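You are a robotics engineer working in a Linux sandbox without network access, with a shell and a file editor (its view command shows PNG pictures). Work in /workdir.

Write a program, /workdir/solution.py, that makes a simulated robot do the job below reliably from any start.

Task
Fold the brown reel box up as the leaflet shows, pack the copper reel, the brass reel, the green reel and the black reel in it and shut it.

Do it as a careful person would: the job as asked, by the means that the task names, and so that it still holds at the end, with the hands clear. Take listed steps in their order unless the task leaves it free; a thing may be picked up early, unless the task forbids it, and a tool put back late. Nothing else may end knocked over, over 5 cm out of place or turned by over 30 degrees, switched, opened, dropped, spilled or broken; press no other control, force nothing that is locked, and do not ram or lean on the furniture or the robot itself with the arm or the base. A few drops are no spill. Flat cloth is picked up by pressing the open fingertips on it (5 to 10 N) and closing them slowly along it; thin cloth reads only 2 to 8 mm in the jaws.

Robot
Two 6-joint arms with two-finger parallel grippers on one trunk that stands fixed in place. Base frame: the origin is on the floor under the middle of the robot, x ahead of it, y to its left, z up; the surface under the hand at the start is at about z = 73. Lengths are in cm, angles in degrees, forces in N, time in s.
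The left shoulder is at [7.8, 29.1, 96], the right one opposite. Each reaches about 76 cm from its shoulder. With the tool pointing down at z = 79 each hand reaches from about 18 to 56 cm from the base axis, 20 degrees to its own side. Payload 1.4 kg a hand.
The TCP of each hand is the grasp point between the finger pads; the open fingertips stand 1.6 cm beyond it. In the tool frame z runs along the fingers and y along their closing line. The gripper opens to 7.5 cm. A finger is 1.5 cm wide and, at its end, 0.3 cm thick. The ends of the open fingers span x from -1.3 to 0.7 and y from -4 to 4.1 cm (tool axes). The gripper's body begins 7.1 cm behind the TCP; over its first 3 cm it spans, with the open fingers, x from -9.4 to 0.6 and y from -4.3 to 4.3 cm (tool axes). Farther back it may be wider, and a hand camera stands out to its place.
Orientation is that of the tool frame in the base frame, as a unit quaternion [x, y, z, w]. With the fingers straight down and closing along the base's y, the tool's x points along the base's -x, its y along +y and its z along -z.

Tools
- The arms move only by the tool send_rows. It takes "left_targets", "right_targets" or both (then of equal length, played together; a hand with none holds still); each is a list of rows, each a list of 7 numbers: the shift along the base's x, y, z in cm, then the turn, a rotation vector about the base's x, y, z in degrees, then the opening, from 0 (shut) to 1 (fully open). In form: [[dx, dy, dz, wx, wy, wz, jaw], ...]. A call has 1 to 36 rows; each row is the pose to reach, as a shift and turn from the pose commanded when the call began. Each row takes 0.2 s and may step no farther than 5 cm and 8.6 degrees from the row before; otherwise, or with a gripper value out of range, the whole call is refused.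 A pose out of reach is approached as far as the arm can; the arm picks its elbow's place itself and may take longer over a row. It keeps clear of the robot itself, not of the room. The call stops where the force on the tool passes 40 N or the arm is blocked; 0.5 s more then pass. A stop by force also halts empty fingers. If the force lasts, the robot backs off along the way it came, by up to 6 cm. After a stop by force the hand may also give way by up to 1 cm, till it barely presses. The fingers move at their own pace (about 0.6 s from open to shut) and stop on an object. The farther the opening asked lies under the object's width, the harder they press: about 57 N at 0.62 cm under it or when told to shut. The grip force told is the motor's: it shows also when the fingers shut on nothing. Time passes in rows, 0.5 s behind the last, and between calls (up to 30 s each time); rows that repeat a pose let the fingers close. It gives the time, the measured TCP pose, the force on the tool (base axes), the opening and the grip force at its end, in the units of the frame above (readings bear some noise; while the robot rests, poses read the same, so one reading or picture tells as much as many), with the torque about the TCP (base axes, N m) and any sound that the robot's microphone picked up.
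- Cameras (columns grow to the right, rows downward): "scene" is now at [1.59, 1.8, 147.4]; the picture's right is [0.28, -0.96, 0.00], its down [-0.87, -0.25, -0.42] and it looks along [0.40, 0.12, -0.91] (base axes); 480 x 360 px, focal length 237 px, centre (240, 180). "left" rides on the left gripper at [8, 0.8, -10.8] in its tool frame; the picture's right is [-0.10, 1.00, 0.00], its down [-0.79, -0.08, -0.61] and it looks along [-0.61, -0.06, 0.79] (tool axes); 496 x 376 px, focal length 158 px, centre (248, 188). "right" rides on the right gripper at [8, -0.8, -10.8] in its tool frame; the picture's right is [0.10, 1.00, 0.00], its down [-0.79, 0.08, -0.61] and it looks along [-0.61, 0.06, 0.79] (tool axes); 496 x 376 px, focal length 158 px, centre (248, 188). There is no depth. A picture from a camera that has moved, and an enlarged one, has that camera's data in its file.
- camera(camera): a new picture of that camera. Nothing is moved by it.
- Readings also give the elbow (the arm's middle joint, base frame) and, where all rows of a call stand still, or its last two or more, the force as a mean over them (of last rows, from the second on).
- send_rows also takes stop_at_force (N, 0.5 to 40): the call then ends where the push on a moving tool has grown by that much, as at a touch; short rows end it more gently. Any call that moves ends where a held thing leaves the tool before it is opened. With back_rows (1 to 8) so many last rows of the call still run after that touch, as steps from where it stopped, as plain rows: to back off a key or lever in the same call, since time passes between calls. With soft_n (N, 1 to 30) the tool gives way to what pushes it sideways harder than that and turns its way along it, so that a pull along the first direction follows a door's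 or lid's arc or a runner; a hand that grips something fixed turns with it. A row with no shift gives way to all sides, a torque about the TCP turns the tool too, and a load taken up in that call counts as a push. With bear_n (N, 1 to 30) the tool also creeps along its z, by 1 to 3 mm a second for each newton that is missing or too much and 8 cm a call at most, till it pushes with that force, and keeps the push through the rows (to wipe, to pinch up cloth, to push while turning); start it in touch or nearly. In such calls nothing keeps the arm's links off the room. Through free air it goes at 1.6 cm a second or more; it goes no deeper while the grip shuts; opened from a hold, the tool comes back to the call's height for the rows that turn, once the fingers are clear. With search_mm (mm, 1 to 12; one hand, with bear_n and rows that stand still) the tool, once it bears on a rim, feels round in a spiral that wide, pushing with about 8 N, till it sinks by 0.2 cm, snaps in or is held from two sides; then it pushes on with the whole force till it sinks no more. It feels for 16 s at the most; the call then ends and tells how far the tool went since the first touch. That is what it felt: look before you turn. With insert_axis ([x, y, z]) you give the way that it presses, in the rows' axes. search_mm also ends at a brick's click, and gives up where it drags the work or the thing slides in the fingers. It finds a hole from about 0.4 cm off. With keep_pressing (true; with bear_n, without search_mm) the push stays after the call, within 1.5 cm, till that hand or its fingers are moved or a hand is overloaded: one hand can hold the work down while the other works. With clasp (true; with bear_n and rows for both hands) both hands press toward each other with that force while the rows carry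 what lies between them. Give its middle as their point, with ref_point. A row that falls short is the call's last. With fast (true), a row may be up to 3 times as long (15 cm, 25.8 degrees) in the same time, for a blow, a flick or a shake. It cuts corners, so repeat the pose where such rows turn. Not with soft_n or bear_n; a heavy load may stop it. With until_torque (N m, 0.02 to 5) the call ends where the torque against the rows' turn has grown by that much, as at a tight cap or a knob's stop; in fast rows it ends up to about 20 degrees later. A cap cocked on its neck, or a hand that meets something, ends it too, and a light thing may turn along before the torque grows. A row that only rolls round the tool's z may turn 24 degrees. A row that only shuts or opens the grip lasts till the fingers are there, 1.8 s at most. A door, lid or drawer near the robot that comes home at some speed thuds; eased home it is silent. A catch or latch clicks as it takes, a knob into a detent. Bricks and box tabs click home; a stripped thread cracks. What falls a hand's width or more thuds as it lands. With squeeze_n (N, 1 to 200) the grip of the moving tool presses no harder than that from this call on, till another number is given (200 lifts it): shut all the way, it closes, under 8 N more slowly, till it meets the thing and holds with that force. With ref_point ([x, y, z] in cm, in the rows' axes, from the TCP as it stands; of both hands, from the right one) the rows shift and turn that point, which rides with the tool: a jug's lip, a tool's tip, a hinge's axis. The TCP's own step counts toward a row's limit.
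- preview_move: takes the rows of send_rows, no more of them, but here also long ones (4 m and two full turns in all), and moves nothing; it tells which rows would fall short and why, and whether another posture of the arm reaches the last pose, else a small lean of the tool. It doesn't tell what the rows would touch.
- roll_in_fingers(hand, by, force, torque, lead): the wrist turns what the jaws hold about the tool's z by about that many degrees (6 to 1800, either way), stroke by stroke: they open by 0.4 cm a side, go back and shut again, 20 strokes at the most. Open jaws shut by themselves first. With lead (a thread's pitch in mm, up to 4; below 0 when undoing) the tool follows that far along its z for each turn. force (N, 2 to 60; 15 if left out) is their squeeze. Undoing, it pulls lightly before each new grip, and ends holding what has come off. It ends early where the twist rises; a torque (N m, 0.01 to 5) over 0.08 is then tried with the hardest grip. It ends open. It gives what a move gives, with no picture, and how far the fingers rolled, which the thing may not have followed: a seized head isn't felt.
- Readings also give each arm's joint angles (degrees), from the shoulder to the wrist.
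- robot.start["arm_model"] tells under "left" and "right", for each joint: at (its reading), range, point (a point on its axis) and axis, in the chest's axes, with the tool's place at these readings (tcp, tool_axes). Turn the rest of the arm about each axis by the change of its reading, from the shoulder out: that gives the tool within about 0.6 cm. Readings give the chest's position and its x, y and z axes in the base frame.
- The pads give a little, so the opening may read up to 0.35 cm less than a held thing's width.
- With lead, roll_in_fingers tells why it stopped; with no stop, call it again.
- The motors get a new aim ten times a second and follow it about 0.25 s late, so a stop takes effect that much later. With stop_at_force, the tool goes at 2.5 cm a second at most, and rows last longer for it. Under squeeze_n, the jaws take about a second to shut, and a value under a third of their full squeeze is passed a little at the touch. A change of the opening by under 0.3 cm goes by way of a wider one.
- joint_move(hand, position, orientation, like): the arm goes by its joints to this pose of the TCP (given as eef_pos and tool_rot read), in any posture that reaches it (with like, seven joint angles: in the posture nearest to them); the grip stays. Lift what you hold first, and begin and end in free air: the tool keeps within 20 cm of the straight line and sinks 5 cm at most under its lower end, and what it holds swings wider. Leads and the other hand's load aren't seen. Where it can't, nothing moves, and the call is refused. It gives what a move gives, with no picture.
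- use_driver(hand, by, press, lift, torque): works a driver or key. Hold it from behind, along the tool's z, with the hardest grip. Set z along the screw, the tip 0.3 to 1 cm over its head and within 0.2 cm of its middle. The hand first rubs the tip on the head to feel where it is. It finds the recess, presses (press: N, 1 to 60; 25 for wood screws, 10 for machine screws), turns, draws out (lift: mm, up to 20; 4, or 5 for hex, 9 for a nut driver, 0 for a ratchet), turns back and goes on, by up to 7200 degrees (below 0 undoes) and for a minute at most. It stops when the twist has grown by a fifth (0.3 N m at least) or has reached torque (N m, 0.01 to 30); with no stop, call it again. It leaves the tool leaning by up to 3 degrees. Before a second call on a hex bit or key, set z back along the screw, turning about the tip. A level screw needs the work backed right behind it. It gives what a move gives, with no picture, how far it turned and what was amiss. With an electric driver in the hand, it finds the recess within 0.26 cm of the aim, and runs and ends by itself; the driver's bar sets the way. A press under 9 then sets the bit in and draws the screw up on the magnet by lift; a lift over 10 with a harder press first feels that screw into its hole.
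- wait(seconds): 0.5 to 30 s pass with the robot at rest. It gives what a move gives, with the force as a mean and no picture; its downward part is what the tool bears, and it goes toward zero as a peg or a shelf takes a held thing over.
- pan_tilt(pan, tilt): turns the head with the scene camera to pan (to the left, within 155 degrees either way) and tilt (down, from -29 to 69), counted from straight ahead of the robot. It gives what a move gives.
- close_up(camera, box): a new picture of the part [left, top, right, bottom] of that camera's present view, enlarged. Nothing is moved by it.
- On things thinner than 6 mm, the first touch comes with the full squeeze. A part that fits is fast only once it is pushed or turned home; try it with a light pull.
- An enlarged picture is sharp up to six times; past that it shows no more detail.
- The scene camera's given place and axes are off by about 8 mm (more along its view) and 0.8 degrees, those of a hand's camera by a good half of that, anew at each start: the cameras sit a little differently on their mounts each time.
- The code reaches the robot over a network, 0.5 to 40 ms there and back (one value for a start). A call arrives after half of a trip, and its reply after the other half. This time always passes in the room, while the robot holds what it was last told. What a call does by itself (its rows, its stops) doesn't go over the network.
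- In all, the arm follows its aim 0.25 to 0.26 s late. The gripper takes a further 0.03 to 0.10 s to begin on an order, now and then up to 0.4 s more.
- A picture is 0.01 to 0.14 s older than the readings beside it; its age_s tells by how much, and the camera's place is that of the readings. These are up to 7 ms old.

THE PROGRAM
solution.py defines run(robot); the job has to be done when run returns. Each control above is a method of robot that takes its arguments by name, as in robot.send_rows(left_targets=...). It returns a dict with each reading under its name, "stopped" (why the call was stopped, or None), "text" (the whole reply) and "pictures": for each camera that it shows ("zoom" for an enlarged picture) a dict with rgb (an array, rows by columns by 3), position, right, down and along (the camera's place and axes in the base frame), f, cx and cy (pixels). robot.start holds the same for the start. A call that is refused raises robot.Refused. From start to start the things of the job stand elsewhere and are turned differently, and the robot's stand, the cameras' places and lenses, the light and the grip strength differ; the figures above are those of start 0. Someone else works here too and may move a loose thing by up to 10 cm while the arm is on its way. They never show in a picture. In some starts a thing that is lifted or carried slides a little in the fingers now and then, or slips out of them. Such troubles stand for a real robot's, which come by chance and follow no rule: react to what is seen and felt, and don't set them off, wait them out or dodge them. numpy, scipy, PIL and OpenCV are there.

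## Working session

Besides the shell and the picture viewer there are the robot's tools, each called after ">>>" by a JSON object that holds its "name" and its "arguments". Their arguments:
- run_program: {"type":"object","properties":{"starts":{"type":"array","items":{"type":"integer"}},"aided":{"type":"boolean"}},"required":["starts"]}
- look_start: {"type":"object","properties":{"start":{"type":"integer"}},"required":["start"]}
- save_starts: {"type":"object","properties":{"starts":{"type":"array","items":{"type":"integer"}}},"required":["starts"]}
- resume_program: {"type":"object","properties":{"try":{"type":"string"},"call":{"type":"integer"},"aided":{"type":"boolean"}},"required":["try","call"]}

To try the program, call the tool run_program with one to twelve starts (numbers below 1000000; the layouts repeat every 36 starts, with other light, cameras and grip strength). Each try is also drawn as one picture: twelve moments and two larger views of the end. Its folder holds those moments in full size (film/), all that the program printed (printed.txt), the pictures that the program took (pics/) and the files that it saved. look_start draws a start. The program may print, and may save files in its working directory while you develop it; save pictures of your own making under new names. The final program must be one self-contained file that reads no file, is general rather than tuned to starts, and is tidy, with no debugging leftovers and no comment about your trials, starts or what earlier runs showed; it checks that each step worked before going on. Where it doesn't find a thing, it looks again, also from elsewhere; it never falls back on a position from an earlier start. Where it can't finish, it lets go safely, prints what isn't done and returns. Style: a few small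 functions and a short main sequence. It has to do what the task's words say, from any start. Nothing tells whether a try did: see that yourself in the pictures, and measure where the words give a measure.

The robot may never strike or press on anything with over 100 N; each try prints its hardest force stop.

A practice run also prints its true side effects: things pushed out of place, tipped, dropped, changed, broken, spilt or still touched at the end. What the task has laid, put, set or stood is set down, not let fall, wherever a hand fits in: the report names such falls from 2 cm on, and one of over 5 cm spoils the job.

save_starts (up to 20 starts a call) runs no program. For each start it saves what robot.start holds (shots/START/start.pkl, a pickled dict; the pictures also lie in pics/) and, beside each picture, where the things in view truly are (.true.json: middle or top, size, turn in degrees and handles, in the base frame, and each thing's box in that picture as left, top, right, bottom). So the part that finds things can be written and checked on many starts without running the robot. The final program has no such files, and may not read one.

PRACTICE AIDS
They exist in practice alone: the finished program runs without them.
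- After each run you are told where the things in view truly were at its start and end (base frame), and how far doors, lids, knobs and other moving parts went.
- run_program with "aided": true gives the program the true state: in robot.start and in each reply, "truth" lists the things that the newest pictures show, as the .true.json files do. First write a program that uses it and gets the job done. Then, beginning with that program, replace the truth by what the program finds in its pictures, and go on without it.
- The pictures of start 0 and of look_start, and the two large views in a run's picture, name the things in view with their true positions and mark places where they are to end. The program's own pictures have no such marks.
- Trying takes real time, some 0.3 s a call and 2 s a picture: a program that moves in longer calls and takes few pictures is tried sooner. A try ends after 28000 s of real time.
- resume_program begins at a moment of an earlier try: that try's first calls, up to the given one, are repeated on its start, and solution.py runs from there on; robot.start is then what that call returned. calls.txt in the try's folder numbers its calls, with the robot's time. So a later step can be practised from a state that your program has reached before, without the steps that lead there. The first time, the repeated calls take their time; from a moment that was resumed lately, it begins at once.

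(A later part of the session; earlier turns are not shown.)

```bash
cd /workdir && cat src/50_fold.py src/60_main.py
```

```text
# ---------------------------------------------------------------- the sides and their ears

def pin(box, hand, u, v, force):
    """Waypoints that set the shut fingertips on the card and hold it down."""
    at = partial(box.key, axes=tool(0, 0, 25 * hand))
    return [at([u, v * hand, 8]), at([u, v * hand, 1.3]), at([u, v * hand, CARD], push=(0, 0, -3), pace=0.35),
            at([u, v * hand, CARD], push=(0, -hand * force / 7, -force))]


def start_side(hands, box, hand):
    """Lifts a side off the table: one fingertip stands on the floor, the other pad takes the edge up.

    Tells whether the edge has stayed on the pad.
    """
    def standing(height, lean, gap, force, pace=1):
        return box.key([-1, 11.3 * hand, height], tool(0, 0, lean * hand), gap, 0, (0, 0, -force), pace)

    def rocking(lean, gap, force):
        return box.key([-1, 8.35 * hand, CARD], tool(0, 0, lean * hand), gap, -hand, (0, 0, -force), 1)

    hands.move_both({-hand: [hands.eased(-hand), parked(-hand)], hand: [
        standing(8, 3, 7.4, 0, 4.5), standing(1.2, 3, 7.4, 0, 4.5), standing(0.15, 3.5, 7.4, 3, 0.35)]})
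    hands.move(hand, standing(0.15, 3.5, 7.4, 18), standing(0.15, 3.5, 6.9, 18), standing(0.15, 3.2, 6.4, 19),
               standing(0.15, 2.6, 6, 20), *[standing(0.15, 2, 5.6, 20)] * 2, squeeze_n=15)
    hands.move(hand, rocking(-3, 5.2, 20), rocking(-12, 4.8, 20), rocking(-24, 4.3, 19))
    pinched = hands.width(hand) > 4.65
    hands.move(hand, rocking(-14, 4.3, 2))
    hands.move(hand, rocking(-12, 7, 0), standing(4, 0, 7.4, 0, 3), squeeze_n=200)
    hands.anchor(hand)
    return pinched


def raise_side(hands, box, hand):
    """Slips the shut fingers under the lifted side and folds it well past upright."""
    def at(out, height, inward=0.0, up=0.0, pace=1.2):
        return box.key([-1, (SIDE + out) * hand, height], tool(0, -5, 12 * hand), push=(0, -inward * hand, up), pace=pace)

    def arc(angle, force, radius=3.9):
        return at(radius * cos(angle) + 0.5 * sin(angle), 0.15 + radius * sin(angle), force * sin(angle), force * cos(angle))

    hands.move_both({hand: [at(6.5, 4, pace=4), at(6.5, 1.2, pace=4), at(6.5, 0.25)], -hand: pin(box, -hand, -2.5, 3.5, 14)})
    hands.move(hand, at(5.2, 0.25, 3), at(4.9, 0.6, 7), at(4.2, 1.8, 6, 2), arc(60, 4), arc(90, 4), arc(115, 4),
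               arc(140, 5), arc(150, 10, 4.3))
    hands.wait(5)
    hands.move(hand, arc(140, 3), arc(100, 0), at(3, 5, pace=3))


def fold_side(hands, eyes, hand):
    side, box = ("side", hand), place_box(hands, eyes)
    for _ in range(3 * (eyes.folds[side] < 20)):
        lifted = start_side(hands, box, hand)
        box = eyes.locate({side: 8})
        if lifted:
            break
    raise_side(hands, box, hand)
    hands.withdraw()
    eyes.locate(*[{side: angle, ("ear", hand, -1): -angle / 8, ("ear", hand, 1): -angle / 8} for angle in (82, 50, 5)])
    require(eyes.folds[side] > 76, "the side does not stand")


def roll_ear(hands, box, hand, end):
    """Grips the ear at the front (-1) or back (+1) end of a side and rolls it well past square."""
    most, dwell = (153, 5) if end > 0 else (142, 1.5)

    def at(angle, gap, height=2.8):
        bearing = -hand * (angle if end > 0 else 180 - angle)
        axes = turn(z=np.clip(bearing, -most, most)) @ tool(0, -31 * (end < 0))
        side = box @ Frame([EAR * end, SIDE * hand, 0.15], turn(x=-2 * hand))
        return side.key([3.4 * cos(bearing), 3.4 * sin(bearing), height], axes, gap, pace=3)

    hands.move(hand, at(-10, 4.2, 7), at(-10, 4.2), at(5 - 5 * end, 2), *[at(15 - 15 * end, 0)] * 2)
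    hands.move(hand, *[at(angle, 0) for angle in np.linspace(45, most, 5)])
    require(hands.holds(hand, CARD), "the ear is not in the jaws")
    hands.wait(dwell)
    hands.move(hand, at(most - 5, 1), at(130, 1.6), at(108, 2.5, 4), at(95, 3, 7))


def fold_ears(hands, eyes, hand):
    if eyes.folds["side", hand] < 76 and eyes.folds["ear", hand, -1] < 60:
        fold_side(hands, eyes, hand)
    hands.move(-hand, *pin(place_box(hands, eyes, 1), -hand, 13, 7.5, 9))
    for end in (-1, 1):
        if eyes.folds["ear", hand, end] < 60:
            roll_ear(hands, eyes.locate(), hand, end)
            eyes.folds["ear", hand, end] = 82
    hands.withdraw()


# ---------------------------------------------------------------- the front wall

def on_side(box, tip=0, gap=0, height=2.4, down=0, back=0, lean=8):
    """The left hand's grip on the left side of the tray, which is tipped back by so much."""
    side = panel_frame(box, ("side", LEFT), {"floor": tip, ("side", LEFT): -lean})
    return side.key([3.2, SIDE, height], tool(0, -22), gap, push=(-back, 0, -down) @ side.axes, pace=3)


def at_front(box, u, height, ahead=0.0, up=0.0, gap=0.0, lean=-10, tip=0, pace=1.5):
    """The tip of the right hand's farther finger at the front wall."""
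    floor = panel_frame(box, "floor", {"floor": tip})
    return floor.key([u, -3, height], turn(y=-tip) @ tool(90, lean, -28.5 - min(height, 8)), gap, -1, (ahead, 0, up), pace)


def on_front(box, hand, height=1.5, gap=0.0, down=0.0):
    """A hand's grip on the finished front wall."""
    return box.key([-6.3, 3 * hand, height], tool(-90 * hand, 0, 30 * hand), gap, push=(0, 0, -down))


def tip_tray(hands, box):
    """The left hand grips the left side and tips the tray back, so that the front comes off the table."""
    hands.move_both({LEFT: [on_side(box, 0, 4, 8), on_side(box, 0, 4), *[on_side(box)] * 3],
                     RIGHT: [box.key([-9, -20, 16], tool(90, 0, -20))]})
    require(hands.holds(LEFT, CARD), "the side is not in the jaws")
    hands.move(LEFT, *[on_side(box, tip, down=3) for tip in (10, 25, 45)])


def lift_front(hands, box, tipped):
    """The right hand gets behind the front wall and keeps it up while the tray comes down again."""
    def behind(angle, tip):
        return at_front(box, FRONT - 8.8 * cos(angle) - 0.5, 0.15 + 8.8 * sin(angle), 2.5 * sin(angle), 2.5 * cos(angle), tip=tip)

    u, _, height = box.local(panel_frame(box, "floor", {"floor": tipped}).point([FRONT_EDGE, 0, -2.9]))
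    hands.move(RIGHT, box.key([u, -12, 20], tool(90, -10, -20)), at_front(box, u - 0.5, 20, pace=4), at_front(box, u, height, pace=3))
    hands.move_both({LEFT: [*[on_side(box, tip, down=5, back=2) for tip in (45, 45, 30, 15, 0)],
                            on_side(box, -1.5, down=11, back=1.5, lean=0)],
                     RIGHT: [behind(15, tipped), behind(35, tipped), behind(55, 30), behind(70, 15), behind(82, 0)]})


def roll_front(hands, box):
    """The right hand strokes the inner wall over the ears and down, its nearer finger staying outside."""
    at = partial(at_front, box)
    hands.move(RIGHT, at(-5.8, 8, 6, -1.5), at(-4.6, 7.3, 6, -4, 5.5), at(-3.8, 5.5, 4, -9, 6.3), at(-3.8, 4, 1, -11, 5.8, -3),
               at(-4.5, 2.2, 0, -9, 4.5, 0), at(-5.3, 1.7, 0, -7, 2.5, 0), *[at(-6.3, 1.5, 0, -3, 0, 0)] * 3)
    hands.move(LEFT, on_side(box, lean=0))
    hands.let_go(LEFT, 2.5, 6)
    hands.withdraw(which=[LEFT])


def lock_front(hands, eyes):
    """One hand keeps the double wall together while the other presses on its top, till both tabs have clicked home."""
    def at(height, down=0.0, pace=4.5):
        return box.key([u, -(5.2 + height / 4) * hand, height], tool(25 * hand, 10, -25 * hand), push=(0, 0, -down), pace=pace)

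    for hand, u in ((RIGHT, -6), (RIGHT, -6), (RIGHT, -5.7), (RIGHT, -6.3), (LEFT, -6), (LEFT, -5.7)):
        hold_front(hands, eyes, hand, 34)
        hands.move(hand, *[hands.eased(hand)] * 3, squeeze_n=10)
        box = eyes.locate()
        hands.move(-hand, at(9), at(6.6), at(5.5, 3, 0.4), at(5.4, 15))
        hands.move(-hand, at(5.4, 27))
        hands.move(hand, *[hands.eased(hand, 1.2)] * 3)  # with a little play the inner wall sinks all the way
        hands.wait(2.5)
        hands.move(-hand, at(5.4, 10))
        hands.move(hand, *[hands.eased(hand, 0)] * 2, squeeze_n=200)
        hands.move(-hand, at(5.5), at(9), squeeze_n=200)
        if hands.clicks >= 2:
            return
    raise Missed("the tabs have not clicked")


def fold_front(hands, eyes):
    tip_tray(hands, place_box(hands, eyes, 1))
    box = eyes.box
    eyes.locate(*[{"floor": tip, "back": tip} for tip in (42, 20, 0)])
    tip = eyes.folds["floor"]
    eyes.box, eyes.folds["floor"], eyes.folds["back"] = box, 0, 12
    require(tip > 33, "the tray has not tipped")
    lift_front(hands, box, min(tip, 45))
    eyes.locate(*[{"front": angle, "inner": angle / 6, ("side", LEFT): 89} for angle in (77, 30, 0)])
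    raised = eyes.folds["front"]
    eyes.folds.update(front=0.6 * raised, inner=0)
    require(raised > 60, "the front wall has not come up")
    roll_front(hands, eyes.box)
    eyes.folds.update({name: 90 for name in PANELS if name in ("front", "top", "inner") or name[0] in ("side", "ear")})
    require(hands.holds(RIGHT, DOUBLE_WALL), "the inner wall is not down")


# ---------------------------------------------------------------- the back wall and the lid's panels

def hold_front(hands, eyes, hand, x):
    """The hand takes the front wall, unless it holds it, and slides the box to that distance from the robot."""
    if not hands.holds(hand, DOUBLE_WALL):
        hands.withdraw()
        at = partial(on_front, eyes.locate(), hand)
        hands.move(hand, at(9, 5), at(gap=5), at(gap=2), at(), at())
    hands.move(hand, on_front(on_table(x, np.clip(eyes.box.origin[1], -4.5, 4)), hand, down=2))
    require(hands.holds(hand, DOUBLE_WALL), "the front wall is not in the jaws")
    return eyes.locate()


def raise_back(hands, eyes, hand, edge):
    """The shut fingers get under the lid's edge and lift it round till the back wall has taken its crease."""
    def at(angle, v, force=0.0, pace=2.0):
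        tip = box.local(panel_frame(box, "lid", {"back": min(angle, 90), "lid": max(angle - 90, 0)}).point([19.5, v * hand, -0.4]))
        push = force * np.array([-sin(angle), -hand * max(cos(angle), 0) / 2, cos(angle)])
        return box.key(tip, tool(0, 0, 54 * hand), push=push, pace=pace)

    box, v = hold_front(hands, eyes, -hand, 31), edge - 2.5
    hands.move(hand, at(40, edge + 4, pace=4), at(7, edge + 2, pace=4), at(7, v),
               *[at(angle, v, 3) for angle in np.linspace(20, 105, 6)])
    hands.wait(2)
    hands.move(hand, at(90, v, pace=3), at(52, v, pace=3), at(52, edge + 3, pace=3))
    eyes.locate({"back": 42}, {"back": 10})
    require(eyes.folds["back"] > 28, "the back wall has not come up")
    eyes.folds["back"] = 41  # where it springs back to; the lid now faces the camera, which hardly shows its angle


def at_crease(box, hand, name, folds):
    """Gives waypoints on the flap or a wing, by how far the lid is still raised and the panel folded."""
    hinge, outward, slant = ([FLAP, 4 * hand, 0.15], 0, 42) if name == "flap" else ([18.4, WING * hand, 0.15], 90, 30)

    def at(raised, fold, gap, roll=None, radius=2.8, finger=0, force=0.0, down=0.0, pace=3.0):
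        lid = panel_frame(box, "lid", {part: folds[part] * raised for part in ("back", "lid")})
        axes = turn(y=90 - (fold if roll is None else roll)) @ tool(-90 * hand, 0, slant * hand)
        push = (-force * sin(fold), 0, force * cos(fold) - down)
        crease = lid @ Frame(hinge, turn(z=outward * hand))
        return crease.key([radius * cos(fold), 0, radius * sin(fold)], axes, gap, finger * hand, push, pace)

    return at


def grip_panel(hands, hand, at, fold):
    """The lower finger gets under the panel without touching the table, and the jaws shut."""
    roll = max(fold, 46)
    under = at(1, fold - 4, 5.5, roll, 2.2)
    under[2] = max(under[2], TABLE + 3)
    hands.move(hand, at(1, max(fold, 30), 6, roll + 6, 7, pace=4.5), under, *[at(1, fold + 6, 2.5, roll, 2.5)] * 2, *[at(1, roll, 0)] * 2)
    require(hands.holds(hand, CARD), "the panel is not in the jaws")


def fold_flap(hands, eyes):
    """Rolls the flap only just past square: its spring has to hold the lid shut."""
    raise_back(hands, eyes, LEFT, 13)
    at = at_crease(eyes.box, LEFT, "flap", eyes.folds)
    grip_panel(hands, LEFT, at, eyes.folds["flap"])
    hands.move(LEFT, at(0.7, 70, 0), at(0.5, 90, 0), *[at(0.4, 102, 0, down=0.5)] * 2)
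    require(hands.holds(LEFT, CARD), "the flap has slipped")
    hands.move(LEFT, at(0.45, 80, 0), at(0.5, 65, 3, 75), at(0.5, 70, 5, 80, 10, pace=4))
    eyes.folds.update(back=22, flap=50)


def fold_wing(hands, eyes, hand):
    """Grips a wing, lays the lid on the table, rolls the wing over and presses it flat; the lid gives way sideways meanwhile."""
    def pressing(fold, gap, roll, force):
        return at(0, fold, gap, roll, 3.2, 1, force) - np.pad([0, hand], (0, 10))

    at = at_crease(hold_front(hands, eyes, -hand, 31), hand, "wing", eyes.folds)
    grip_panel(hands, hand, at, eyes.folds["wing", hand])
    hands.move(hand, at(0.6, 70, 0), at(0.25, 100, 0, down=1), at(0, 122, 0, down=2))
    hands.move(hand, pressing(130, 1, 114, 7), pressing(155, 2.5, 105, 8), pressing(168, 3, 96, 12))
    hands.wait(2.5)
    hands.move(hand, pressing(155, 4, 95, 3), pressing(115, 6, 95, 1), at(0, 110, 6, 100, 14, 1, pace=4), parked(hand))
    eyes.locate(*[{("wing", hand): angle} for angle in (90, 55, 10)])
    require(eyes.folds["wing", hand] > 82, "the wing does not stand")


def stand_lid(hands, eyes):
    """Raises the back wall again and moves the box to where the reels can be put in."""
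    raise_back(hands, eyes, RIGHT, 8.8)
    hands.move(RIGHT, parked(RIGHT))
    hold_front(hands, eyes, LEFT, 36)
    hands.withdraw()


# ---------------------------------------------------------------- shutting the lid

def turn_box(hands, box, goal):
    """The left hand takes the front wall and slides the box round to the goal."""
    def at(place, height=2.9, gap=0.0, down=0.0):
        return place.key([-6.3, 1, height], tool(-90), gap, push=(0, 0, -down))

    hands.move(LEFT, at(box, 20, 5), at(box, 9, 5), at(box, gap=4), at(box, gap=2), *[at(box)] * 2)
    require(hands.holds(LEFT, DOUBLE_WALL), "the front wall is not in the jaws")
    hands.move(LEFT, *[at(blend(box, goal, share), down=2) for share in np.linspace(0, 1, 5)], at(goal))
    hands.let_go(LEFT, 3.5, 6)


def from_behind(box, u, height, ahead=0.0, down=0.0, pace=2.0):
    """Both tips of the open left hand, which leans back over the lid."""
    return box.key([u, 0, height], tool(180, 48), 7.4, push=(-ahead, 0, -down), pace=pace)


def before_front(box, u, height, ahead=0.0, down=0.0, gap=0.0, lean=45, pace=3.0):
    """The tip of the right hand's inner finger at the front of the box."""
    return box.key([u, 0, height], tool(-90, -lean), gap, 1, (ahead, 0, -down), pace)


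def lower_lid(hands, box, creased):
    """The right hand stands against the front wall; the left one brings the lid over.

    A lid that is creased already is pushed low down, so that its wings come over the ears.
    """
    at = partial(from_behind, box)
    hands.move(LEFT, hands.eased(LEFT, rise=3), box.key([2, 0, 20], tool(-120, 10), 7.4), box.key([20, 0, 20], tool(180, 35), 7.4))
    hands.move_both({RIGHT: [before_front(box, -8.5, 9), before_front(box, -8.5, 3.5), before_front(box, -6.9, 3.5)],
                     LEFT: [at(23, 17, pace=4), at(22, 11, pace=4)]})
    over = [at(13, 7.3), at(5, 7.3, 3, 0, 1.5)] if creased else [at(15.5, 13.2, 1.5), at(8, 14.5, 2), at(3.3, 12, 2.5, 1.2, 1.5)]
    hands.move(LEFT, *over, at(1.7, 9, 1.5, 3.2, 1.2))


def tuck_flap(hands, box):
    """One right fingertip takes over the lid, the other one folds the flap behind the front wall; the left hand backs the box."""
    def at(u, *way, **how):
        return before_front(box, u + deeper, *way, **how)

    deeper = 0.0
    hands.move(RIGHT, at(-11, 4.5), at(-10, 14.5, lean=35), at(-2, 14.5, gap=5, lean=10), at(-2, 10.6, 0, 2, 5, 5, pace=1))
    hands.move(LEFT, *[from_behind(box, *spot, pace=3) for spot in ((3, 9.3), (8.7, 7), (8.7, 3.8), (7.5, 3.8))])
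    hands.move_both({RIGHT: [at(-1.9, 10.8, 4, 2.5, 3.5, 38, pace=1)], LEFT: [from_behind(box, 7.5, 3.8, 1.5)]})
    for span in (9.1, 8.6, 8.1):
        deeper += box.local(hands.tip(LEFT))[0] - box.local(hands.tip(RIGHT))[0] - span
        hands.move(RIGHT, at(-1.9, 10.8, 4, 2.5, 3.5, 38, pace=0.5), at(-2.6, 7.7, 4.5, 3, 3.5, 39, pace=0.5))
        if box.local(hands.tip(RIGHT))[2] < 8.25:
            break
        hands.move(RIGHT, at(-1.9, 10.8, 4, 2.5, 3.5, 38, pace=1))
    deeper /= 2
    hands.move_both({RIGHT: [at(-3.3, 7.1, 0, 4, 4.2, 15, pace=1.5), at(-3.4, 5.2, 0, 8, 4.7, 2, pace=1)],
                     LEFT: [from_behind(box, 7.5, 3.8)]})
    hands.wait(6)


def shut_lid(hands, eyes):
    """Turns the box's hinge to the left, so that each hand has an end of it, and shuts the lid."""
    def lid_angle():
        eyes.survey()
        eyes.locate({}, *[{"back": back, "lid": lid, "flap": max(lid, 50)} for back, lid in ((48, 42), (85, 50), (89, 92))])
        return eyes.folds["back"] + eyes.folds["lid"]

    if lid_angle() < 110:
        goal = on_table(36, -2, 98)
        turn_box(hands, eyes.box, goal)
        eyes.box = goal
        eyes.locate()
    lower_lid(hands, eyes.box, eyes.folds["lid"] > 25)
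    tuck_flap(hands, eyes.box)
    require(lid_angle() > 172 and not any(in_box(eyes, name) for name in PLACES), "the lid stands open")


# ---------------------------------------------------------------- the job

STEPS = [("find the blank", measure),
         *[(f"fold the {name} side up", partial(fold_side, hand=hand)) for hand, name in HANDS.items()],
         *[(f"fold the {name} ears in", partial(fold_ears, hand=hand)) for hand, name in HANDS.items()],
         ("fold the front wall over the ears", fold_front),
         ("lock the front wall's tabs", lock_front),
         ("raise the back wall and fold the flap", fold_flap),
         *[(f"fold the {name} wing", partial(fold_wing, hand=hand)) for hand, name in HANDS.items()],
         ("stand the lid up", stand_lid),
         *[(f"pack the {name} reel", partial(pack_reel, name=name)) for name in PLACES],
         ("shut the lid", shut_lid)]


def attempt(hands, eyes, what, step):
    """Tries a step a few times; after each miss both hands let go. Tells whether it worked."""
    for _ in range(5):
        try:
            step(hands, eyes)
            return True
        except Missed as trouble:
            print(f"Could not {what}: {trouble}.")
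            hands.retreat()
    return False


def run(robot):
    hands = Hands(robot)
    eyes = Eyes(hands)
    for index, (what, step) in enumerate(STEPS):
        if not attempt(hands, eyes, what, step):
            print("Not done:", "; ".join(what for what, _ in STEPS[index:]))
            return
    print("The box is folded, packed and shut.")
```

```bash
cd /workdir && cat dev/harness.py dev/all.py tools/mk2.py && python3 tools/mk2.py all && python3 -c "import solution" && wc -l solution.py
```

```text
# ======== development harness (not part of the final program)
import sys,pickle,re,os
np.set_printoptions(precision=2,suppress=True,linewidth=200)
SH={'right side':'RS','left side':'LS','right front ear':'RF','left front ear':'LF','right back ear':'RB','left back ear':'LB','front wall':'FW','wall top':'WT','inner wall':'IW','back wall':'BW','lid':'LID','lid flap':'FL','right lid wing':'RW','left lid wing':'LW'}
LOG=None if 'LOCAL' in globals() else open('log.txt','w')
def log(*a):
    if not globals().get('QUIET'): print(*a,file=LOG,flush=True)
class Spy:
    def __init__(s,robot):
        s.robot=robot;s.start=robot.start;s.Refused=robot.Refused;s.T={};s.seen={};s.n=0;s.split=0;s.strict=0;s.hands=None;s.last=None;s.take(s.start)
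    def take(s,r):
        for t in r.get('truth',[]): s.T[t['name']]=t
    def ang(s,k): return s.T['brown reel box '+{v:n for n,v in SH.items()}[k]]['now']
    def box(s):
        if not s.T: return Frame([0,0,TABLE])
        b=s.T['brown reel box'];return Frame([*b['centre'][:2],TABLE],turn(z=b['yaw']+90))
    def __getattr__(s,name):
        def call(**kw):
            f=sys._getframe(1)
            while f.f_code.co_name in('move','move_both','wait','let_go','<dictcomp>','<listcomp>'): f=f.f_back
            tag=f.f_code.co_name;T=[k for k in kw if k.endswith('_targets')]
            if not(s.split and name=='send_rows'): return s.one(name,kw,tag,True)
            n=len(kw[T[0]])
            for a in range(0,n,s.split):
                part={k:[[*np.subtract(r[:3],b[:3]).tolist(),*rotvec(turn(*r[3:6])@turn(*b[3:6]).T).tolist(),r[6]] for b in[kw[k][a-1] if a else [0]*6] for r in kw[k][a:a+s.split]] for k in T}
                r=s.one(name,{**kw,**part},f'{tag}.{a+s.split}',a+s.split>=n)
                if r['stopped']: break
            return r
        return call
    def one(s,name,kw,tag,end):
        try: r=getattr(s.robot,name)(**kw)
        except s.Refused as e: log('   REFUSED',name,tag,e);raise
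        s.n+=1;s.take(r)
        if name not in('send_rows','wait'): return r
        t=f"#{s.n} {tag}{'(w)'*(name=='wait')} t={r['time_s']:.0f}"
        if 'brown reel box' in s.T:
            b=s.T['brown reel box'];now=np.r_[b['centre'],b['yaw']+90,b['tilt']]-[0,0,73.1,0,0]
            if s.last is None or (abs(now-s.last)>[.25,.25,.25,1.5,1.5]).any(): s.last=now;t+=' box(%.1f,%.1f,%.1f;%.0f/%.0f)'%tuple(now)
        for k,v in SH.items():
            a=s.T.get('brown reel box '+k,{}).get('now',0)
            if abs(a-s.seen.get(v,0))>1.4: s.seen[v]=a;t+=f' {v}={a:.0f}'
        for h,n in HANDS.items():
            if n+'_targets' in kw and s.hands:
                A=s.hands.arms[h];w=r[n+'_gripper_width'];e=A.true_pose(A.joints(r)).point([-.15,A.key[FINGER]*w/2,1.6])-A.key[TIP]
                t+=f" |{n[0]}"+(' e%.1f,%.1f,%.1f'%tuple(e) if end and abs(e).max()>.35 else '')+f" F{np.linalg.norm(r[n+'_force']):.0f} w{w:.2f}"+(f"/{r[n+'_finger_force']:.0f}" if 1<r[n+'_finger_force'] and w>.1 else '')
        t+=''.join(' >>'+l.replace('approached as far as the arm can','').replace('(the readings are from after the stop); the commanded pose is now the measured one','')[:150] for l in r['text'].split('\n') if not l.startswith(('left_','right_','chest','head','time_s','stops so far','left joints allow','right joints allow')))
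        if BAD: t+=' !!'+max(BAD)[1];BAD.clear()
        log(t.replace('-0.0','0').replace('0.','.').replace('-.','-.') if 0 else t,s.robot.note(f'{s.n} {tag}') if 'LOCAL' in globals() else '')
        if s.strict and r['stopped']: raise Missed('stop')
        return r
    def stage(s,name,*state):
        h=s.hands;h.robot=None;rd=h.reading;h.reading=None
        dump=lambda o:('@',type(o).__name__,dump(vars(o))) if type(o).__name__ in CLASSES else {k:dump(v) for k,v in o.items()} if isinstance(o,dict) else [dump(v) for v in o] if isinstance(o,list) else o
        if 'LOCAL' not in globals():
            with open('data.pkl','ab') as f: pickle.dump(dict(name=name,n=s.n,state=pickle.dumps((s.n,dump([h,*state]))).hex()),f)
        h.robot=s;h.reading=rd;log(f'== {name} (call {s.n})',' '.join(f'{k}={s.ang(k):.0f}' for k in s.seen))
    def load(s):
        def undo(o):
            if isinstance(o,tuple) and len(o)==3 and isinstance(o[0],str) and o[0]=='@': x=object.__new__(globals()[o[1]]);vars(x).update(undo(o[2]));return x
            return {k:undo(v) for k,v in o.items()} if isinstance(o,dict) else [undo(v) for v in o] if isinstance(o,list) else o
        s.n,st=pickle.loads(bytes.fromhex(STATE));st=undo(st);s.hands=st[0];s.hands.robot=s;s.hands.reading=s.start;return st
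CLASSES=('Hands','Arm','Frame','Eyes','Box')
BAD=[];_aim=Arm.aim
def aim(s,key):
    r=_aim(s,key);p=s.forward(s.q)[0];d=np.linalg.norm(p.point([-.15,key[FINGER]*key[GAP]/2,1.6])+s.shift-key[TIP])
    a=np.linalg.norm(rotvec(p.axes@tool(*key[TURN]).T))
    if d>.3 or a>2: BAD.append((a,f'ik {s.name[0]} {np.degrees(s.q).round().astype(int).tolist()} {a:.0f}/{d:.1f}'))
    return r
Arm.aim=aim
OFFS0={-1:np.radians([.11,.07,-.79,.38,2.38,2.38]),1:np.radians([-.88,-.05,-.86,1.11,-.38,-1.])}
def zoom(spy,P,w=45):
    p=spy.camera(camera='scene')['pictures']['scene'] if not hasattr(zoom,'p') else zoom.p;zoom.p=p
    d=P-p['position'];c=np.array([p['cx'],p['cy']])+p['f']*np.array([d@p['right'],d@p['down']])/(d@p['along']);w=w*p['f']/np.linalg.norm(d);h=w*.75
    return spy.close_up(camera='scene',box=[int(c[0]-w/2),int(c[1]-h/2),int(c[0]+w/2),int(c[1]+h/2)])['pictures']['zoom']

PN={'front':'FW','back':'BW','lid':'LID','flap':'FL',**{(n,h):c+k for n,k in(('side','S'),('wing','W')) for h,c in((1,'L'),(-1,'R'))}}
_locate,_match,_survey=Eyes.locate,Eyes.match,Eyes.survey;SHARES=[]
def match(s,view,*a): r=_match(s,view,*a);SHARES.append(r[0]);match.view=view;return r
def locate(s,*G):
    SHARES.clear();before=dict(box=(s.box.origin,s.box.axes),folds=dict(s.folds),G=G);tag=sys._getframe(1).f_code.co_name
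    try: return _locate(s,*G)
    finally:
        spy=s.robot;b=spy.box();A=lambda k:spy.T.get('brown reel box '+{v:n for n,v in SH.items()}[k],{}).get('now',np.nan)
        log(f'   see {tag}',np.array(SHARES),('err' if spy.T else 'at')+' %.1f,%.1f,%.1f'%(*(s.box.origin-b.origin)[:2],heading(s.box)-heading(b)),*[f'{k}={s.folds[n]:.0f}/{A(k):.0f}' for n,k in PN.items() if s.folds[n]!=before['folds'][n]],*[f"tip={s.folds['floor']:.0f}"]*bool(s.folds['floor']))
        if 'LOCAL' not in globals():
            v=match.view
            with open('looks.pkl','ab') as f: pickle.dump(dict(before,tag=tag,n=spy.n,T=dict(spy.T),view={**vars(v),'rgb':v.rgb.round().astype('u1'),'camera':(v.camera.origin,v.camera.axes)}),f)
def survey(s):
    _survey(s);T=s.robot.T;log('   reels',*[n[:2]+('(%.1f,%.1f,%.1f)'%tuple(np.subtract(T[n+' reel']['centre'],[0,0,74])) if n+' reel' in T else '')+(':%.1f'%np.linalg.norm(s.reels[n]-T[n+' reel']['centre'][:2]) if n in s.reels and n+' reel' in T else '(%.1f,%.1f,)'%tuple(s.reels[n]) if n in s.reels else ':?') for n in TINTS])
Eyes.locate,Eyes.match,Eyes.survey=locate,match,survey
def steps(robot,first=0,last=99,tries=5,resume=False,prepare=None):
    spy=Spy(robot)
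    if resume: H,E=spy.load();E.hands,E.robot=H,spy;p=spy.camera(camera='scene')['pictures']['scene'];E.whole=View(p,given_camera(p))
    else: H=spy.hands=Hands(spy);E=Eyes(H)
    if prepare: prepare(spy,H,E)
    steps.spy=spy;steps.misses=[]
    for i,(what,step) in list(enumerate(STEPS))[first:last]:
        for t in range(tries):
            try: step(H,E);break
            except Missed as e: log('!!! MISSED',what,e);steps.misses.append(f'{i}:{str(e)[:28]}');H.retreat()
        else: return False
        keep=E.hands,E.robot,E.whole,E.table;E.hands=E.robot=E.whole=E.table=None;spy.stage(str(i+1),E);E.hands,E.robot,E.whole,E.table=keep
    return True
def run(robot): print(steps(robot,tries=3),steps.misses)
# usage: mk2.py eN [run stage]  -> solution.py = src/* + harness + dev/eN.py (state of that stage embedded)
import sys,glob,pickle
def source(): return ''.join(open(f).read() for f in sorted(glob.glob('/workdir/src/*.py')))
def load(run):
    f=open(glob.glob(f'/workdir/runs/{run if "_" in run else "%03d_*"%int(run)}')[0]+'/data.pkl','rb');D=[]
    while True:
        try: D.append(pickle.load(f))
        except EOFError: return D
if __name__=='__main__':
    st=''
    if len(sys.argv)>2: d=[d for d in load(sys.argv[2]) if d['name']==sys.argv[3]][-1];st=d['state'];print('resume at call',d['n'])
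    open('/workdir/solution.py','w').write(source()+(open('/workdir/dev/harness.py').read()+open('/workdir/dev/lid.py').read()+f'STATE={st!r}\n'+open(f'/workdir/dev/{sys.argv[1]}.py').read() if len(sys.argv)>1 else ''))
1330 solution.py
```

>>> {"name": "run_program", "arguments": {"starts": [100,102,103,104,105,107]}}

```text
start 100: the program ran to its end; ended at 497 s after 258 calls; force stops 0; side effects: none; picture: runs/078_start100/film.png
truly, at the start (base frame, cm): brown reel box middle [32.2, -4.1, 73.1], turned -56.0 degrees; copper reel middle [26.0, -33.2, 74.0], turned 6.0 degrees; brown reel box inside top [32.4, -4.0, 73.3], turned -56.0 degrees; brass reel middle [35.1, 22.9, 74.0], turned -139.0 degrees; green reel middle [49.5, -21.1, 74.0], turned -134.0 degrees; black reel middle [56.4, 17.3, 74.0], turned 165.0 degrees; brown reel box right front ear middle [31.2, -19.0, 73.1], turned to -0.0 degrees (shut 90.0, open 0.0); brown reel box right side middle [38.9, -13.8, 73.1], turned to 0.0 degrees (shut 90.0, open 0.0); brown reel box front wall middle [24.6, -9.3, 73.1], turned to -0.0 degrees (shut 90.0, open 0.0); brown reel box wall top middle [22.2, -11.0, 73.1], turned to -0.0 degrees (shut 90.0, open 0.0); brown reel box inner wall middle [19.9, -12.6, 73.1], turned to -0.0 degrees (shut 90.0, open 0.0); brown reel box right back ear middle [46.4, -8.6, 73.1], turned to 0.0 degrees (shut 90.0, open 0.0); slide block middle [48.0, -38.5, 73.8], turned 0.0 degrees; brown reel box back wall middle [39.9, 1.1, 73.1], turned to -0.0 degrees (shut 90.0, open 0.0); brown reel box left front ear middle [18.0, 0.3, 73.1], turned to -0.0 degrees (shut 90.0, open 0.0); brown reel box right lid wing middle [53.3, -2.6, 73.1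], turned to 0.0 degrees (shut 90.0, open 0.0)
truly, at the end (base frame, cm): brown reel box middle [36.2, -2.4, 73.1], turned 8.0 degrees; black reel middle [34.2, -4.6, 74.3], turned -98.0 degrees; wire guide middle [33.5, -62.5, 74.8], turned -90.0 degrees; clamp bar middle [26.5, -67.0, 73.6], turned 0.0 degrees; wire guide middle [33.5, -68.0, 74.8], turned -90.0 degrees; slide block middle [48.0, -38.5, 73.8], turned 0.0 degrees; axle pin middle [34.4, -74.5, 76.3], turned -90.0 degrees; axle pin middle [38.2, -74.5, 76.3], turned -90.0 degrees; steel thumb nut middle [26.5, -75.5, 73.7], turned -90.0 degrees; axle pin middle [42.0, -74.5, 76.3], turned -90.0 degrees; pin rack middle [42.0, -74.5, 74.3], turned -90.0 degrees; axle pin middle [45.8, -74.5, 76.3], turned -90.0 degrees; axle pin middle [49.6, -74.5, 76.3], turned -90.0 degrees; grooved roller middle [33.0, -82.5, 73.7], turned -90.0 degrees; grooved roller middle [41.6, -82.5, 73.7], turned -90.0 degrees; grooved roller middle [50.2, -82.5, 73.7], turned -90.0 degrees
truly, parts that move: brown reel box right front ear turns from 90 (shut) to 0 (open) degrees: -0 at the start, -27.8 to 143.1 on the way, 89.6 at the end; brown reel box right side turns from 90 (shut) to 0 (open) degrees: 0 at the start, 0 to 146.3 on the way, 89.4 at the end; brown reel box front wall turns from 90 (shut) to 0 (open) degrees: -0 at the start, -0 to 90.3 on the way, 89.4 at the end; brown reel box wall top turns from 90 (shut) to 0 (open) degrees: -0 at the start, -0 to 91.8 on the way, 87.3 at the end; brown reel box inner wall turns from 90 (shut) to 0 (open) degrees: -0 at the start, -0 to 106.5 on the way, 92 at the end; brown reel box right back ear turns from 90 (shut) to 0 (open) degrees: 0 at the start,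 -27.8 to 151.6 on the way, 89.4 at the end; brown reel box back wall turns from 90 (shut) to 0 (open) degrees: -0 at the start, -6.4 to 90.5 on the way, 87.4 at the end; brown reel box left front ear turns from 90 (shut) to 0 (open) degrees: -0 at the start, -17.1 to 136.5 on the way, 89.6 at the end
True []

start 102: the program ran to its end; ended at 506 s after 258 calls; force stops 0; side effects: none; picture: runs/078_start102/film.png
truly, at the start (base frame, cm): brown reel box middle [34.5, -3.0, 73.1], turned -59.0 degrees; copper reel middle [50.8, -21.8, 74.0], turned -117.0 degrees; brown reel box inside top [34.7, -3.0, 73.3], turned -59.0 degrees; brass reel middle [24.9, 23.0, 74.0], turned -25.0 degrees; green reel middle [29.2, -30.8, 74.0], turned 121.0 degrees; black reel middle [43.0, 21.2, 74.0], turned -160.0 degrees; brown reel box right front ear middle [32.6, -17.8, 73.1], turned to -0.0 degrees (shut 90.0, open 0.0); brown reel box left back ear middle [36.4, 11.7, 73.1], turned to 0.0 degrees (shut 90.0, open 0.0); brown reel box left side middle [28.5, 7.0, 73.1], turned to 0.0 degrees (shut 90.0, open 0.0); brown reel box right side middle [40.5, -13.1, 73.1], turned to 0.0 degrees (shut 90.0, open 0.0); brown reel box left lid wing middle [44.8, 15.4, 73.1], turned to 0.0 degrees (shut 90.0, open 0.0); brown reel box front wall middle [26.6, -7.8, 73.1], turned to -0.0 degrees (shut 90.0, open 0.0); brown reel box left front ear middle [20.6, 2.3, 73.1], turned to -0.0 degrees (shut 90.0, open 0.0); brown reel box back wall middle [42.4, 1.7, 73.1], turned to -0.0 degrees (shut 90.0, open 0.0); brown reel box wall top middle [24.1, -9.3, 73.1], turned to -0.0 degrees (shut 90.0, open 0.0); brown reel box inner wall middle [21.7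, -10.7, 73.1], turned to -0.0 degrees (shut 90.0, open 0.0)
truly, at the end (base frame, cm): brown reel box middle [35.7, -2.2, 73.1], turned 7.0 degrees; brass reel middle [30.9, -0.2, 74.3], turned 146.0 degrees; green reel middle [37.4, 0.7, 74.3], turned 174.0 degrees; black reel middle [33.8, -4.6, 74.3], turned -63.0 degrees; wire guide middle [28.5, -62.5, 74.8], turned -90.0 degrees; wire guide middle [28.5, -68.0, 74.8], turned -90.0 degrees; slide block middle [43.0, -38.5, 73.8], turned 0.0 degrees; clamp bar middle [21.5, -67.0, 73.6], turned 0.0 degrees; axle pin middle [29.4, -74.5, 76.3], turned -90.0 degrees; axle pin middle [33.2, -74.5, 76.3], turned -90.0 degrees; axle pin middle [37.0, -74.5, 76.3], turned -90.0 degrees; pin rack middle [37.0, -74.5, 74.3], turned -90.0 degrees; axle pin middle [40.8, -74.5, 76.3], turned -90.0 degrees; steel thumb nut middle [21.5, -75.5, 73.7], turned -90.0 degrees; axle pin middle [44.6, -74.5, 76.3], turned -90.0 degrees; grooved roller middle [28.0, -82.5, 73.7], turned -90.0 degrees
truly, parts that move: brown reel box right front ear turns from 90 (shut) to 0 (open) degrees: -0 at the start, -30 to 141.9 on the way, 89.6 at the end; brown reel box left back ear turns from 90 (shut) to 0 (open) degrees: 0 at the start, -8.8 to 152.9 on the way, 89.6 at the end; brown reel box left side turns from 90 (shut) to 0 (open) degrees: 0 at the start, 0 to 138.9 on the way, 89 at the end; brown reel box right side turns from 90 (shut) to 0 (open) degrees: 0 at the start, 0 to 147.4 on the way, 89.7 at the end; brown reel box left lid wing turns from 90 (shut) to 0 (open) degrees: 0 at the start, 0 to 171.3 on the way, 97.1 at the end; brown reel box front wall turns from 90 (shut) to 0 (open) degrees: -0 at the start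, -0 to 90.3 on the way, 89.5 at the end; brown reel box left front ear turns from 90 (shut) to 0 (open) degrees: -0 at the start, -8.9 to 138.5 on the way, 89.6 at the end; brown reel box back wall turns from 90 (shut) to 0 (open) degrees: -0 at the start, -4.8 to 90.5 on the way, 87.7 at the end
True []

start 103: the program ran to its end; ended at 511 s after 259 calls; force stops 0; side effects: none; picture: runs/078_start103/film.png
truly, at the start (base frame, cm): brown reel box middle [33.4, 7.2, 73.1], turned -90.0 degrees; copper reel middle [43.1, -14.0, 74.0], turned 5.0 degrees; brown reel box inside top [33.6, 7.2, 73.3], turned -90.0 degrees; brass reel middle [32.7, 30.6, 74.0], turned 81.0 degrees; green reel middle [38.8, -26.8, 74.0], turned 173.0 degrees; black reel middle [43.6, 29.7, 74.0], turned 39.0 degrees; brown reel box right side middle [33.3, -4.5, 73.1], turned to 0.0 degrees (shut 90.0, open 0.0); brown reel box right front ear middle [24.1, -4.5, 73.1], turned to -0.0 degrees (shut 90.0, open 0.0); brown reel box right back ear middle [42.5, -4.5, 73.1], turned to 0.0 degrees (shut 90.0, open 0.0); brown reel box left side middle [33.4, 18.9, 73.1], turned to 0.0 degrees (shut 90.0, open 0.0); brown reel box front wall middle [24.2, 7.2, 73.1], turned to -0.0 degrees (shut 90.0, open 0.0); brown reel box back wall middle [42.6, 7.2, 73.1], turned to -0.0 degrees (shut 90.0, open 0.0); brown reel box left front ear middle [24.2, 18.9, 73.1], turned to -0.0 degrees (shut 90.0, open 0.0); brown reel box wall top middle [21.3, 7.3, 73.1], turned to -0.0 degrees (shut 90.0, open 0.0); brown reel box right lid wing middle [51.6, -3.5, 73.1], turned to 0.0 degrees (shut 90.0, open 0.0); brown reel box left back ear middle [42.6, 18.9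, 73.1], turned to 0.0 degrees (shut 90.0, open 0.0)
truly, at the end (base frame, cm): brown reel box middle [36.3, -3.4, 73.1], turned 9.0 degrees; brass reel middle [31.4, -1.5, 74.3], turned -180.0 degrees; green reel middle [38.1, -0.3, 74.3], turned -88.0 degrees; black reel middle [34.4, -5.6, 74.3], turned 139.0 degrees; wire guide middle [33.5, -52.5, 74.8], turned -90.0 degrees; wire guide middle [33.5, -58.0, 74.8], turned -90.0 degrees; clamp bar middle [26.5, -57.0, 73.6], turned 0.0 degrees; axle pin middle [34.4, -64.5, 76.3], turned -90.0 degrees; axle pin middle [38.2, -64.5, 76.3], turned -90.0 degrees; steel thumb nut middle [26.5, -65.5, 73.7], turned -90.0 degrees; axle pin middle [42.0, -64.5, 76.3], turned -90.0 degrees; pin rack middle [42.0, -64.5, 74.3], turned -90.0 degrees; grooved roller middle [33.0, -72.5, 73.7], turned -90.0 degrees; grooved roller middle [41.6, -72.5, 73.7], turned -90.0 degrees; slide block middle [48.0, -28.5, 73.8], turned 0.0 degrees; grooved roller middle [37.3, -79.1, 73.7], turned -90.0 degrees
truly, parts that move: brown reel box right side turns from 90 (shut) to 0 (open) degrees: 0 at the start, 0 to 147 on the way, 89.7 at the end; brown reel box right front ear turns from 90 (shut) to 0 (open) degrees: -0 at the start, -28.1 to 135.1 on the way, 89.6 at the end; brown reel box right back ear turns from 90 (shut) to 0 (open) degrees: 0 at the start, -28.1 to 152.6 on the way, 89.5 at the end; brown reel box left side turns from 90 (shut) to 0 (open) degrees: 0 at the start, 0 to 144 on the way, 89.8 at the end; brown reel box front wall turns from 90 (shut) to 0 (open) degrees: -0 at the start, -0 to 90.3 on the way, 89.5 at the end; brown reel box back wall turns from 90 (shut) to 0 (open) degrees: -0 at the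 start, -4.2 to 90.5 on the way, 87.7 at the end; brown reel box left front ear turns from 90 (shut) to 0 (open) degrees: -0 at the start, -21.4 to 142.6 on the way, 89.6 at the end; brown reel box wall top turns from 90 (shut) to 0 (open) degrees: -0 at the start, -0 to 91.5 on the way, 86 at the end
True ['15:the lid stands open']

start 104: the program ran to its end; ended at 464 s after 239 calls; force stops 0; side effects: none; picture: runs/078_start104/film.png
truly, at the start (base frame, cm): brown reel box middle [37.4, -7.3, 73.1], turned -93.0 degrees; copper reel middle [27.9, -41.5, 74.0], turned -28.0 degrees; brown reel box inside top [37.6, -7.3, 73.3], turned -93.0 degrees; brass reel middle [29.5, 16.7, 74.0], turned -161.0 degrees; green reel middle [40.2, -26.4, 74.0], turned 72.0 degrees; black reel middle [42.7, 14.2, 74.0], turned -88.0 degrees; brown reel box left front ear middle [28.9, 4.9, 73.1], turned to -0.0 degrees (shut 90.0, open 0.0); brown reel box left side middle [38.1, 4.4, 73.1], turned to 0.0 degrees (shut 90.0, open 0.0); brown reel box front wall middle [28.2, -6.7, 73.1], turned to -0.0 degrees (shut 90.0, open 0.0); brown reel box wall top middle [25.3, -6.6, 73.1], turned to -0.0 degrees (shut 90.0, open 0.0); brown reel box inner wall middle [22.5, -6.4, 73.1], turned to -0.0 degrees (shut 90.0, open 0.0); brown reel box right side middle [36.7, -19.0, 73.1], turned to 0.0 degrees (shut 90.0, open 0.0); brown reel box right front ear middle [27.5, -18.4, 73.1], turned to -0.0 degrees (shut 90.0, open 0.0); brown reel box left back ear middle [47.3, 3.8, 73.1], turned to 0.0 degrees (shut 90.0, open 0.0); brown reel box right back ear middle [45.9, -19.5, 73.1], turned to 0.0 degrees (shut 90.0, open 0.0); brown reel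 box back wall middle [46.6, -7.8, 73.1], turned to -0.0 degrees (shut 90.0, open 0.0)
truly, at the end (base frame, cm): brown reel box middle [35.8, -1.6, 73.1], turned 7.0 degrees; brass reel middle [30.9, 0.6, 74.3], turned -20.0 degrees; green reel middle [37.8, 1.5, 74.3], turned 169.0 degrees; black reel middle [33.5, -4.0, 74.3], turned 8.0 degrees; wire guide middle [38.5, -67.5, 74.8], turned -90.0 degrees; clamp bar middle [31.5, -72.0, 73.6], turned 0.0 degrees; wire guide middle [38.5, -73.0, 74.8], turned -90.0 degrees; slide block middle [53.0, -43.5, 73.8], turned 0.0 degrees; axle pin middle [39.4, -79.5, 76.3], turned -90.0 degrees; steel thumb nut middle [31.5, -80.5, 73.7], turned -90.0 degrees; axle pin middle [43.2, -79.5, 76.3], turned -90.0 degrees; axle pin middle [47.0, -79.5, 76.3], turned -90.0 degrees; pin rack middle [47.0, -79.5, 74.3], turned -90.0 degrees; axle pin middle [50.8, -79.5, 76.3], turned -90.0 degrees; axle pin middle [54.6, -79.5, 76.3], turned -90.0 degrees; grooved roller middle [38.0, -87.5, 73.7], turned -90.0 degrees
truly, parts that move: brown reel box left front ear turns from 90 (shut) to 0 (open) degrees: -0 at the start, -15.3 to 143.2 on the way, 89.6 at the end; brown reel box left side turns from 90 (shut) to 0 (open) degrees: 0 at the start, 0 to 142 on the way, 89 at the end; brown reel box front wall turns from 90 (shut) to 0 (open) degrees: -0 at the start, -0 to 90.4 on the way, 89.5 at the end; brown reel box wall top turns from 90 (shut) to 0 (open) degrees: -0 at the start, -0 to 89.8 on the way, 84.5 at the end; brown reel box inner wall turns from 90 (shut) to 0 (open) degrees: -0 at the start, -0 to 110.5 on the way, 94.6 at the end; brown reel box right side turns from 90 (shut) to 0 (open) degrees: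 0 at the start, 0 to 143.2 on the way, 89.1 at the end; brown reel box right front ear turns from 90 (shut) to 0 (open) degrees: -0 at the start, -19.3 to 143.1 on the way, 89.6 at the end; brown reel box left back ear turns from 90 (shut) to 0 (open) degrees: 0 at the start, -15.3 to 152.8 on the way, 89.5 at the end
True []

start 105: the program ran to its end; ended at 511 s after 264 calls; force stops 0; side effects: none; picture: runs/078_start105/film.png
truly, at the start (base frame, cm): brown reel box middle [44.4, 9.7, 73.1], turned -116.0 degrees; copper reel middle [32.9, -13.0, 74.0], turned 169.0 degrees; brown reel box inside top [44.6, 9.6, 73.3], turned -116.0 degrees; brass reel middle [50.4, 33.5, 74.0], turned 40.0 degrees; green reel middle [56.9, -15.3, 74.0], turned -157.0 degrees; black reel middle [35.4, 29.1, 74.0], turned 18.0 degrees; brown reel box left front ear middle [41.2, 24.3, 73.1], turned to -0.0 degrees (shut 90.0, open 0.0); brown reel box right front ear middle [31.0, 3.2, 73.1], turned to -0.0 degrees (shut 90.0, open 0.0); brown reel box right side middle [39.3, -0.8, 73.1], turned to 0.0 degrees (shut 90.0, open 0.0); brown reel box inner wall middle [31.0, 16.3, 73.1], turned to -0.0 degrees (shut 90.0, open 0.0); brown reel box wall top middle [33.5, 15.0, 73.1], turned to -0.0 degrees (shut 90.0, open 0.0); brown reel box front wall middle [36.1, 13.7, 73.1], turned to -0.0 degrees (shut 90.0, open 0.0); brown reel box left side middle [49.5, 20.2, 73.1], turned to 0.0 degrees (shut 90.0, open 0.0); brown reel box right back ear middle [47.5, -4.8, 73.1], turned to 0.0 degrees (shut 90.0, open 0.0); brown reel box left back ear middle [57.8, 16.2, 73.1], turned to 0.0 degrees (shut 90.0, open 0.0); brown reel box back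 wall middle [52.7, 5.7, 73.1], turned to -0.0 degrees (shut 90.0, open 0.0)
truly, at the end (base frame, cm): brown reel box middle [36.2, -1.9, 73.1], turned 7.0 degrees; copper reel middle [41.1, -3.4, 74.3], turned -93.0 degrees; brown reel box inside top [36.1, -1.8, 73.3], turned 7.0 degrees; brass reel middle [31.2, 0.6, 74.3], turned 137.0 degrees; green reel middle [38.1, 1.2, 74.3], turned -59.0 degrees; black reel middle [33.9, -4.2, 74.3], turned 115.0 degrees; clamp bar middle [36.5, -57.0, 73.6], turned 0.0 degrees; wire guide middle [43.5, -52.5, 74.8], turned -90.0 degrees; wire guide middle [43.5, -58.0, 74.8], turned -90.0 degrees; steel thumb nut middle [36.5, -65.5, 73.7], turned -90.0 degrees; axle pin middle [44.4, -64.5, 76.3], turned -90.0 degrees; grooved roller middle [43.0, -72.5, 73.7], turned -90.0 degrees; pin rack middle [52.0, -64.5, 74.3], turned -90.0 degrees; grooved roller middle [51.6, -72.5, 73.7], turned -90.0 degrees; grooved roller middle [47.3, -79.1, 73.7], turned -90.0 degrees; slide block middle [58.0, -28.5, 73.8], turned 0.0 degrees
truly, parts that move: brown reel box left front ear turns from 90 (shut) to 0 (open) degrees: -0 at the start, -17.9 to 141.4 on the way, 89.6 at the end; brown reel box right front ear turns from 90 (shut) to 0 (open) degrees: -0 at the start, -27.9 to 141 on the way, 89.6 at the end; brown reel box right side turns from 90 (shut) to 0 (open) degrees: 0 at the start, -0.1 to 146.9 on the way, 89 at the end; brown reel box inner wall turns from 90 (shut) to 0 (open) degrees: -0 at the start, -0 to 109.4 on the way, 95.1 at the end; brown reel box wall top turns from 90 (shut) to 0 (open) degrees: -0 at the start, -0 to 90.2 on the way, 84.1 at the end; brown reel box front wall turns from 90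 (shut) to 0 (open) degrees: -0 at the start, -0 to 90.3 on the way, 89.5 at the end; brown reel box left side turns from 90 (shut) to 0 (open) degrees: 0 at the start, 0 to 142.7 on the way, 89 at the end; brown reel box right back ear turns from 90 (shut) to 0 (open) degrees: 0 at the start, -27.9 to 152.1 on the way, 89.5 at the end
True []

start 107: the program ran to its end; ended at 488 s after 253 calls; force stops 0; side effects: none; picture: runs/078_start107/film.png
truly, at the start (base frame, cm): brown reel box middle [46.1, 0.5, 73.1], turned -83.0 degrees; copper reel middle [33.4, -27.1, 74.0], turned -2.0 degrees; brown reel box inside top [46.2, 0.5, 73.3], turned -83.0 degrees; brass reel middle [34.8, 26.3, 74.0], turned 115.0 degrees; green reel middle [51.2, -24.4, 74.0], turned 161.0 degrees; black reel middle [58.3, 20.0, 74.0], turned -110.0 degrees; brown reel box left front ear middle [35.4, 10.9, 73.1], turned to -0.0 degrees (shut 90.0, open 0.0); brown reel box right front ear middle [38.3, -12.3, 73.1], turned to -0.0 degrees (shut 90.0, open 0.0); brown reel box left side middle [44.6, 12.1, 73.1], turned to 0.0 degrees (shut 90.0, open 0.0); brown reel box wall top middle [34.0, -1.1, 73.1], turned to -0.0 degrees (shut 90.0, open 0.0); brown reel box inner wall middle [31.2, -1.4, 73.1], turned to -0.0 degrees (shut 90.0, open 0.0); brown reel box front wall middle [36.9, -0.7, 73.1], turned to -0.0 degrees (shut 90.0, open 0.0); brown reel box right side middle [47.5, -11.2, 73.1], turned to 0.0 degrees (shut 90.0, open 0.0); brown reel box left back ear middle [53.7, 13.2, 73.1], turned to 0.0 degrees (shut 90.0, open 0.0); brown reel box back wall middle [55.2, 1.6, 73.1], turned to -0.0 degrees (shut 90.0, open 0.0); brown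 reel box right back ear middle [56.6, -10.0, 73.1], turned to 0.0 degrees (shut 90.0, open 0.0)
truly, at the end (base frame, cm): brown reel box middle [36.1, -2.2, 73.1], turned 8.0 degrees; black reel middle [34.2, -4.2, 74.3], turned -12.0 degrees; wire guide middle [43.5, -62.5, 74.8], turned -90.0 degrees; clamp bar middle [36.5, -67.0, 73.6], turned 0.0 degrees; wire guide middle [43.5, -68.0, 74.8], turned -90.0 degrees; steel thumb nut middle [36.5, -75.5, 73.7], turned -90.0 degrees; axle pin middle [44.4, -74.5, 76.3], turned -90.0 degrees; axle pin middle [48.2, -74.5, 76.3], turned -90.0 degrees; slide block middle [58.0, -38.5, 73.8], turned 0.0 degrees; axle pin middle [52.0, -74.5, 76.3], turned -90.0 degrees; pin rack middle [52.0, -74.5, 74.3], turned -90.0 degrees; grooved roller middle [43.0, -82.5, 73.7], turned -90.0 degrees; grooved roller middle [51.6, -82.5, 73.7], turned -90.0 degrees; brown reel box wall top middle [37.0, -8.5, 78.3], turned to 84.9 degrees (shut 90.0, open 0.0)
truly, parts that move: brown reel box left front ear turns from 90 (shut) to 0 (open) degrees: -0 at the start, -24.7 to 139.3 on the way, 89.6 at the end; brown reel box right front ear turns from 90 (shut) to 0 (open) degrees: -0 at the start, -25 to 139.1 on the way, 89.6 at the end; brown reel box left side turns from 90 (shut) to 0 (open) degrees: 0 at the start, -0.1 to 145.2 on the way, 89 at the end; brown reel box wall top turns from 90 (shut) to 0 (open) degrees: -0 at the start, -0.1 to 90.2 on the way, 84.9 at the end; brown reel box inner wall turns from 90 (shut) to 0 (open) degrees: -0 at the start, -0 to 110.3 on the way, 94.3 at the end; brown reel box front wall turns from 90 (shut) to 0 (open) degrees: -0 at the start, -0 to 90.4 on the way, 89.4 at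 the end; brown reel box right side turns from 90 (shut) to 0 (open) degrees: 0 at the start, 0 to 145.3 on the way, 89.1 at the end; brown reel box left back ear turns from 90 (shut) to 0 (open) degrees: 0 at the start, -24.6 to 152.2 on the way, 89.4 at the end
True []
```

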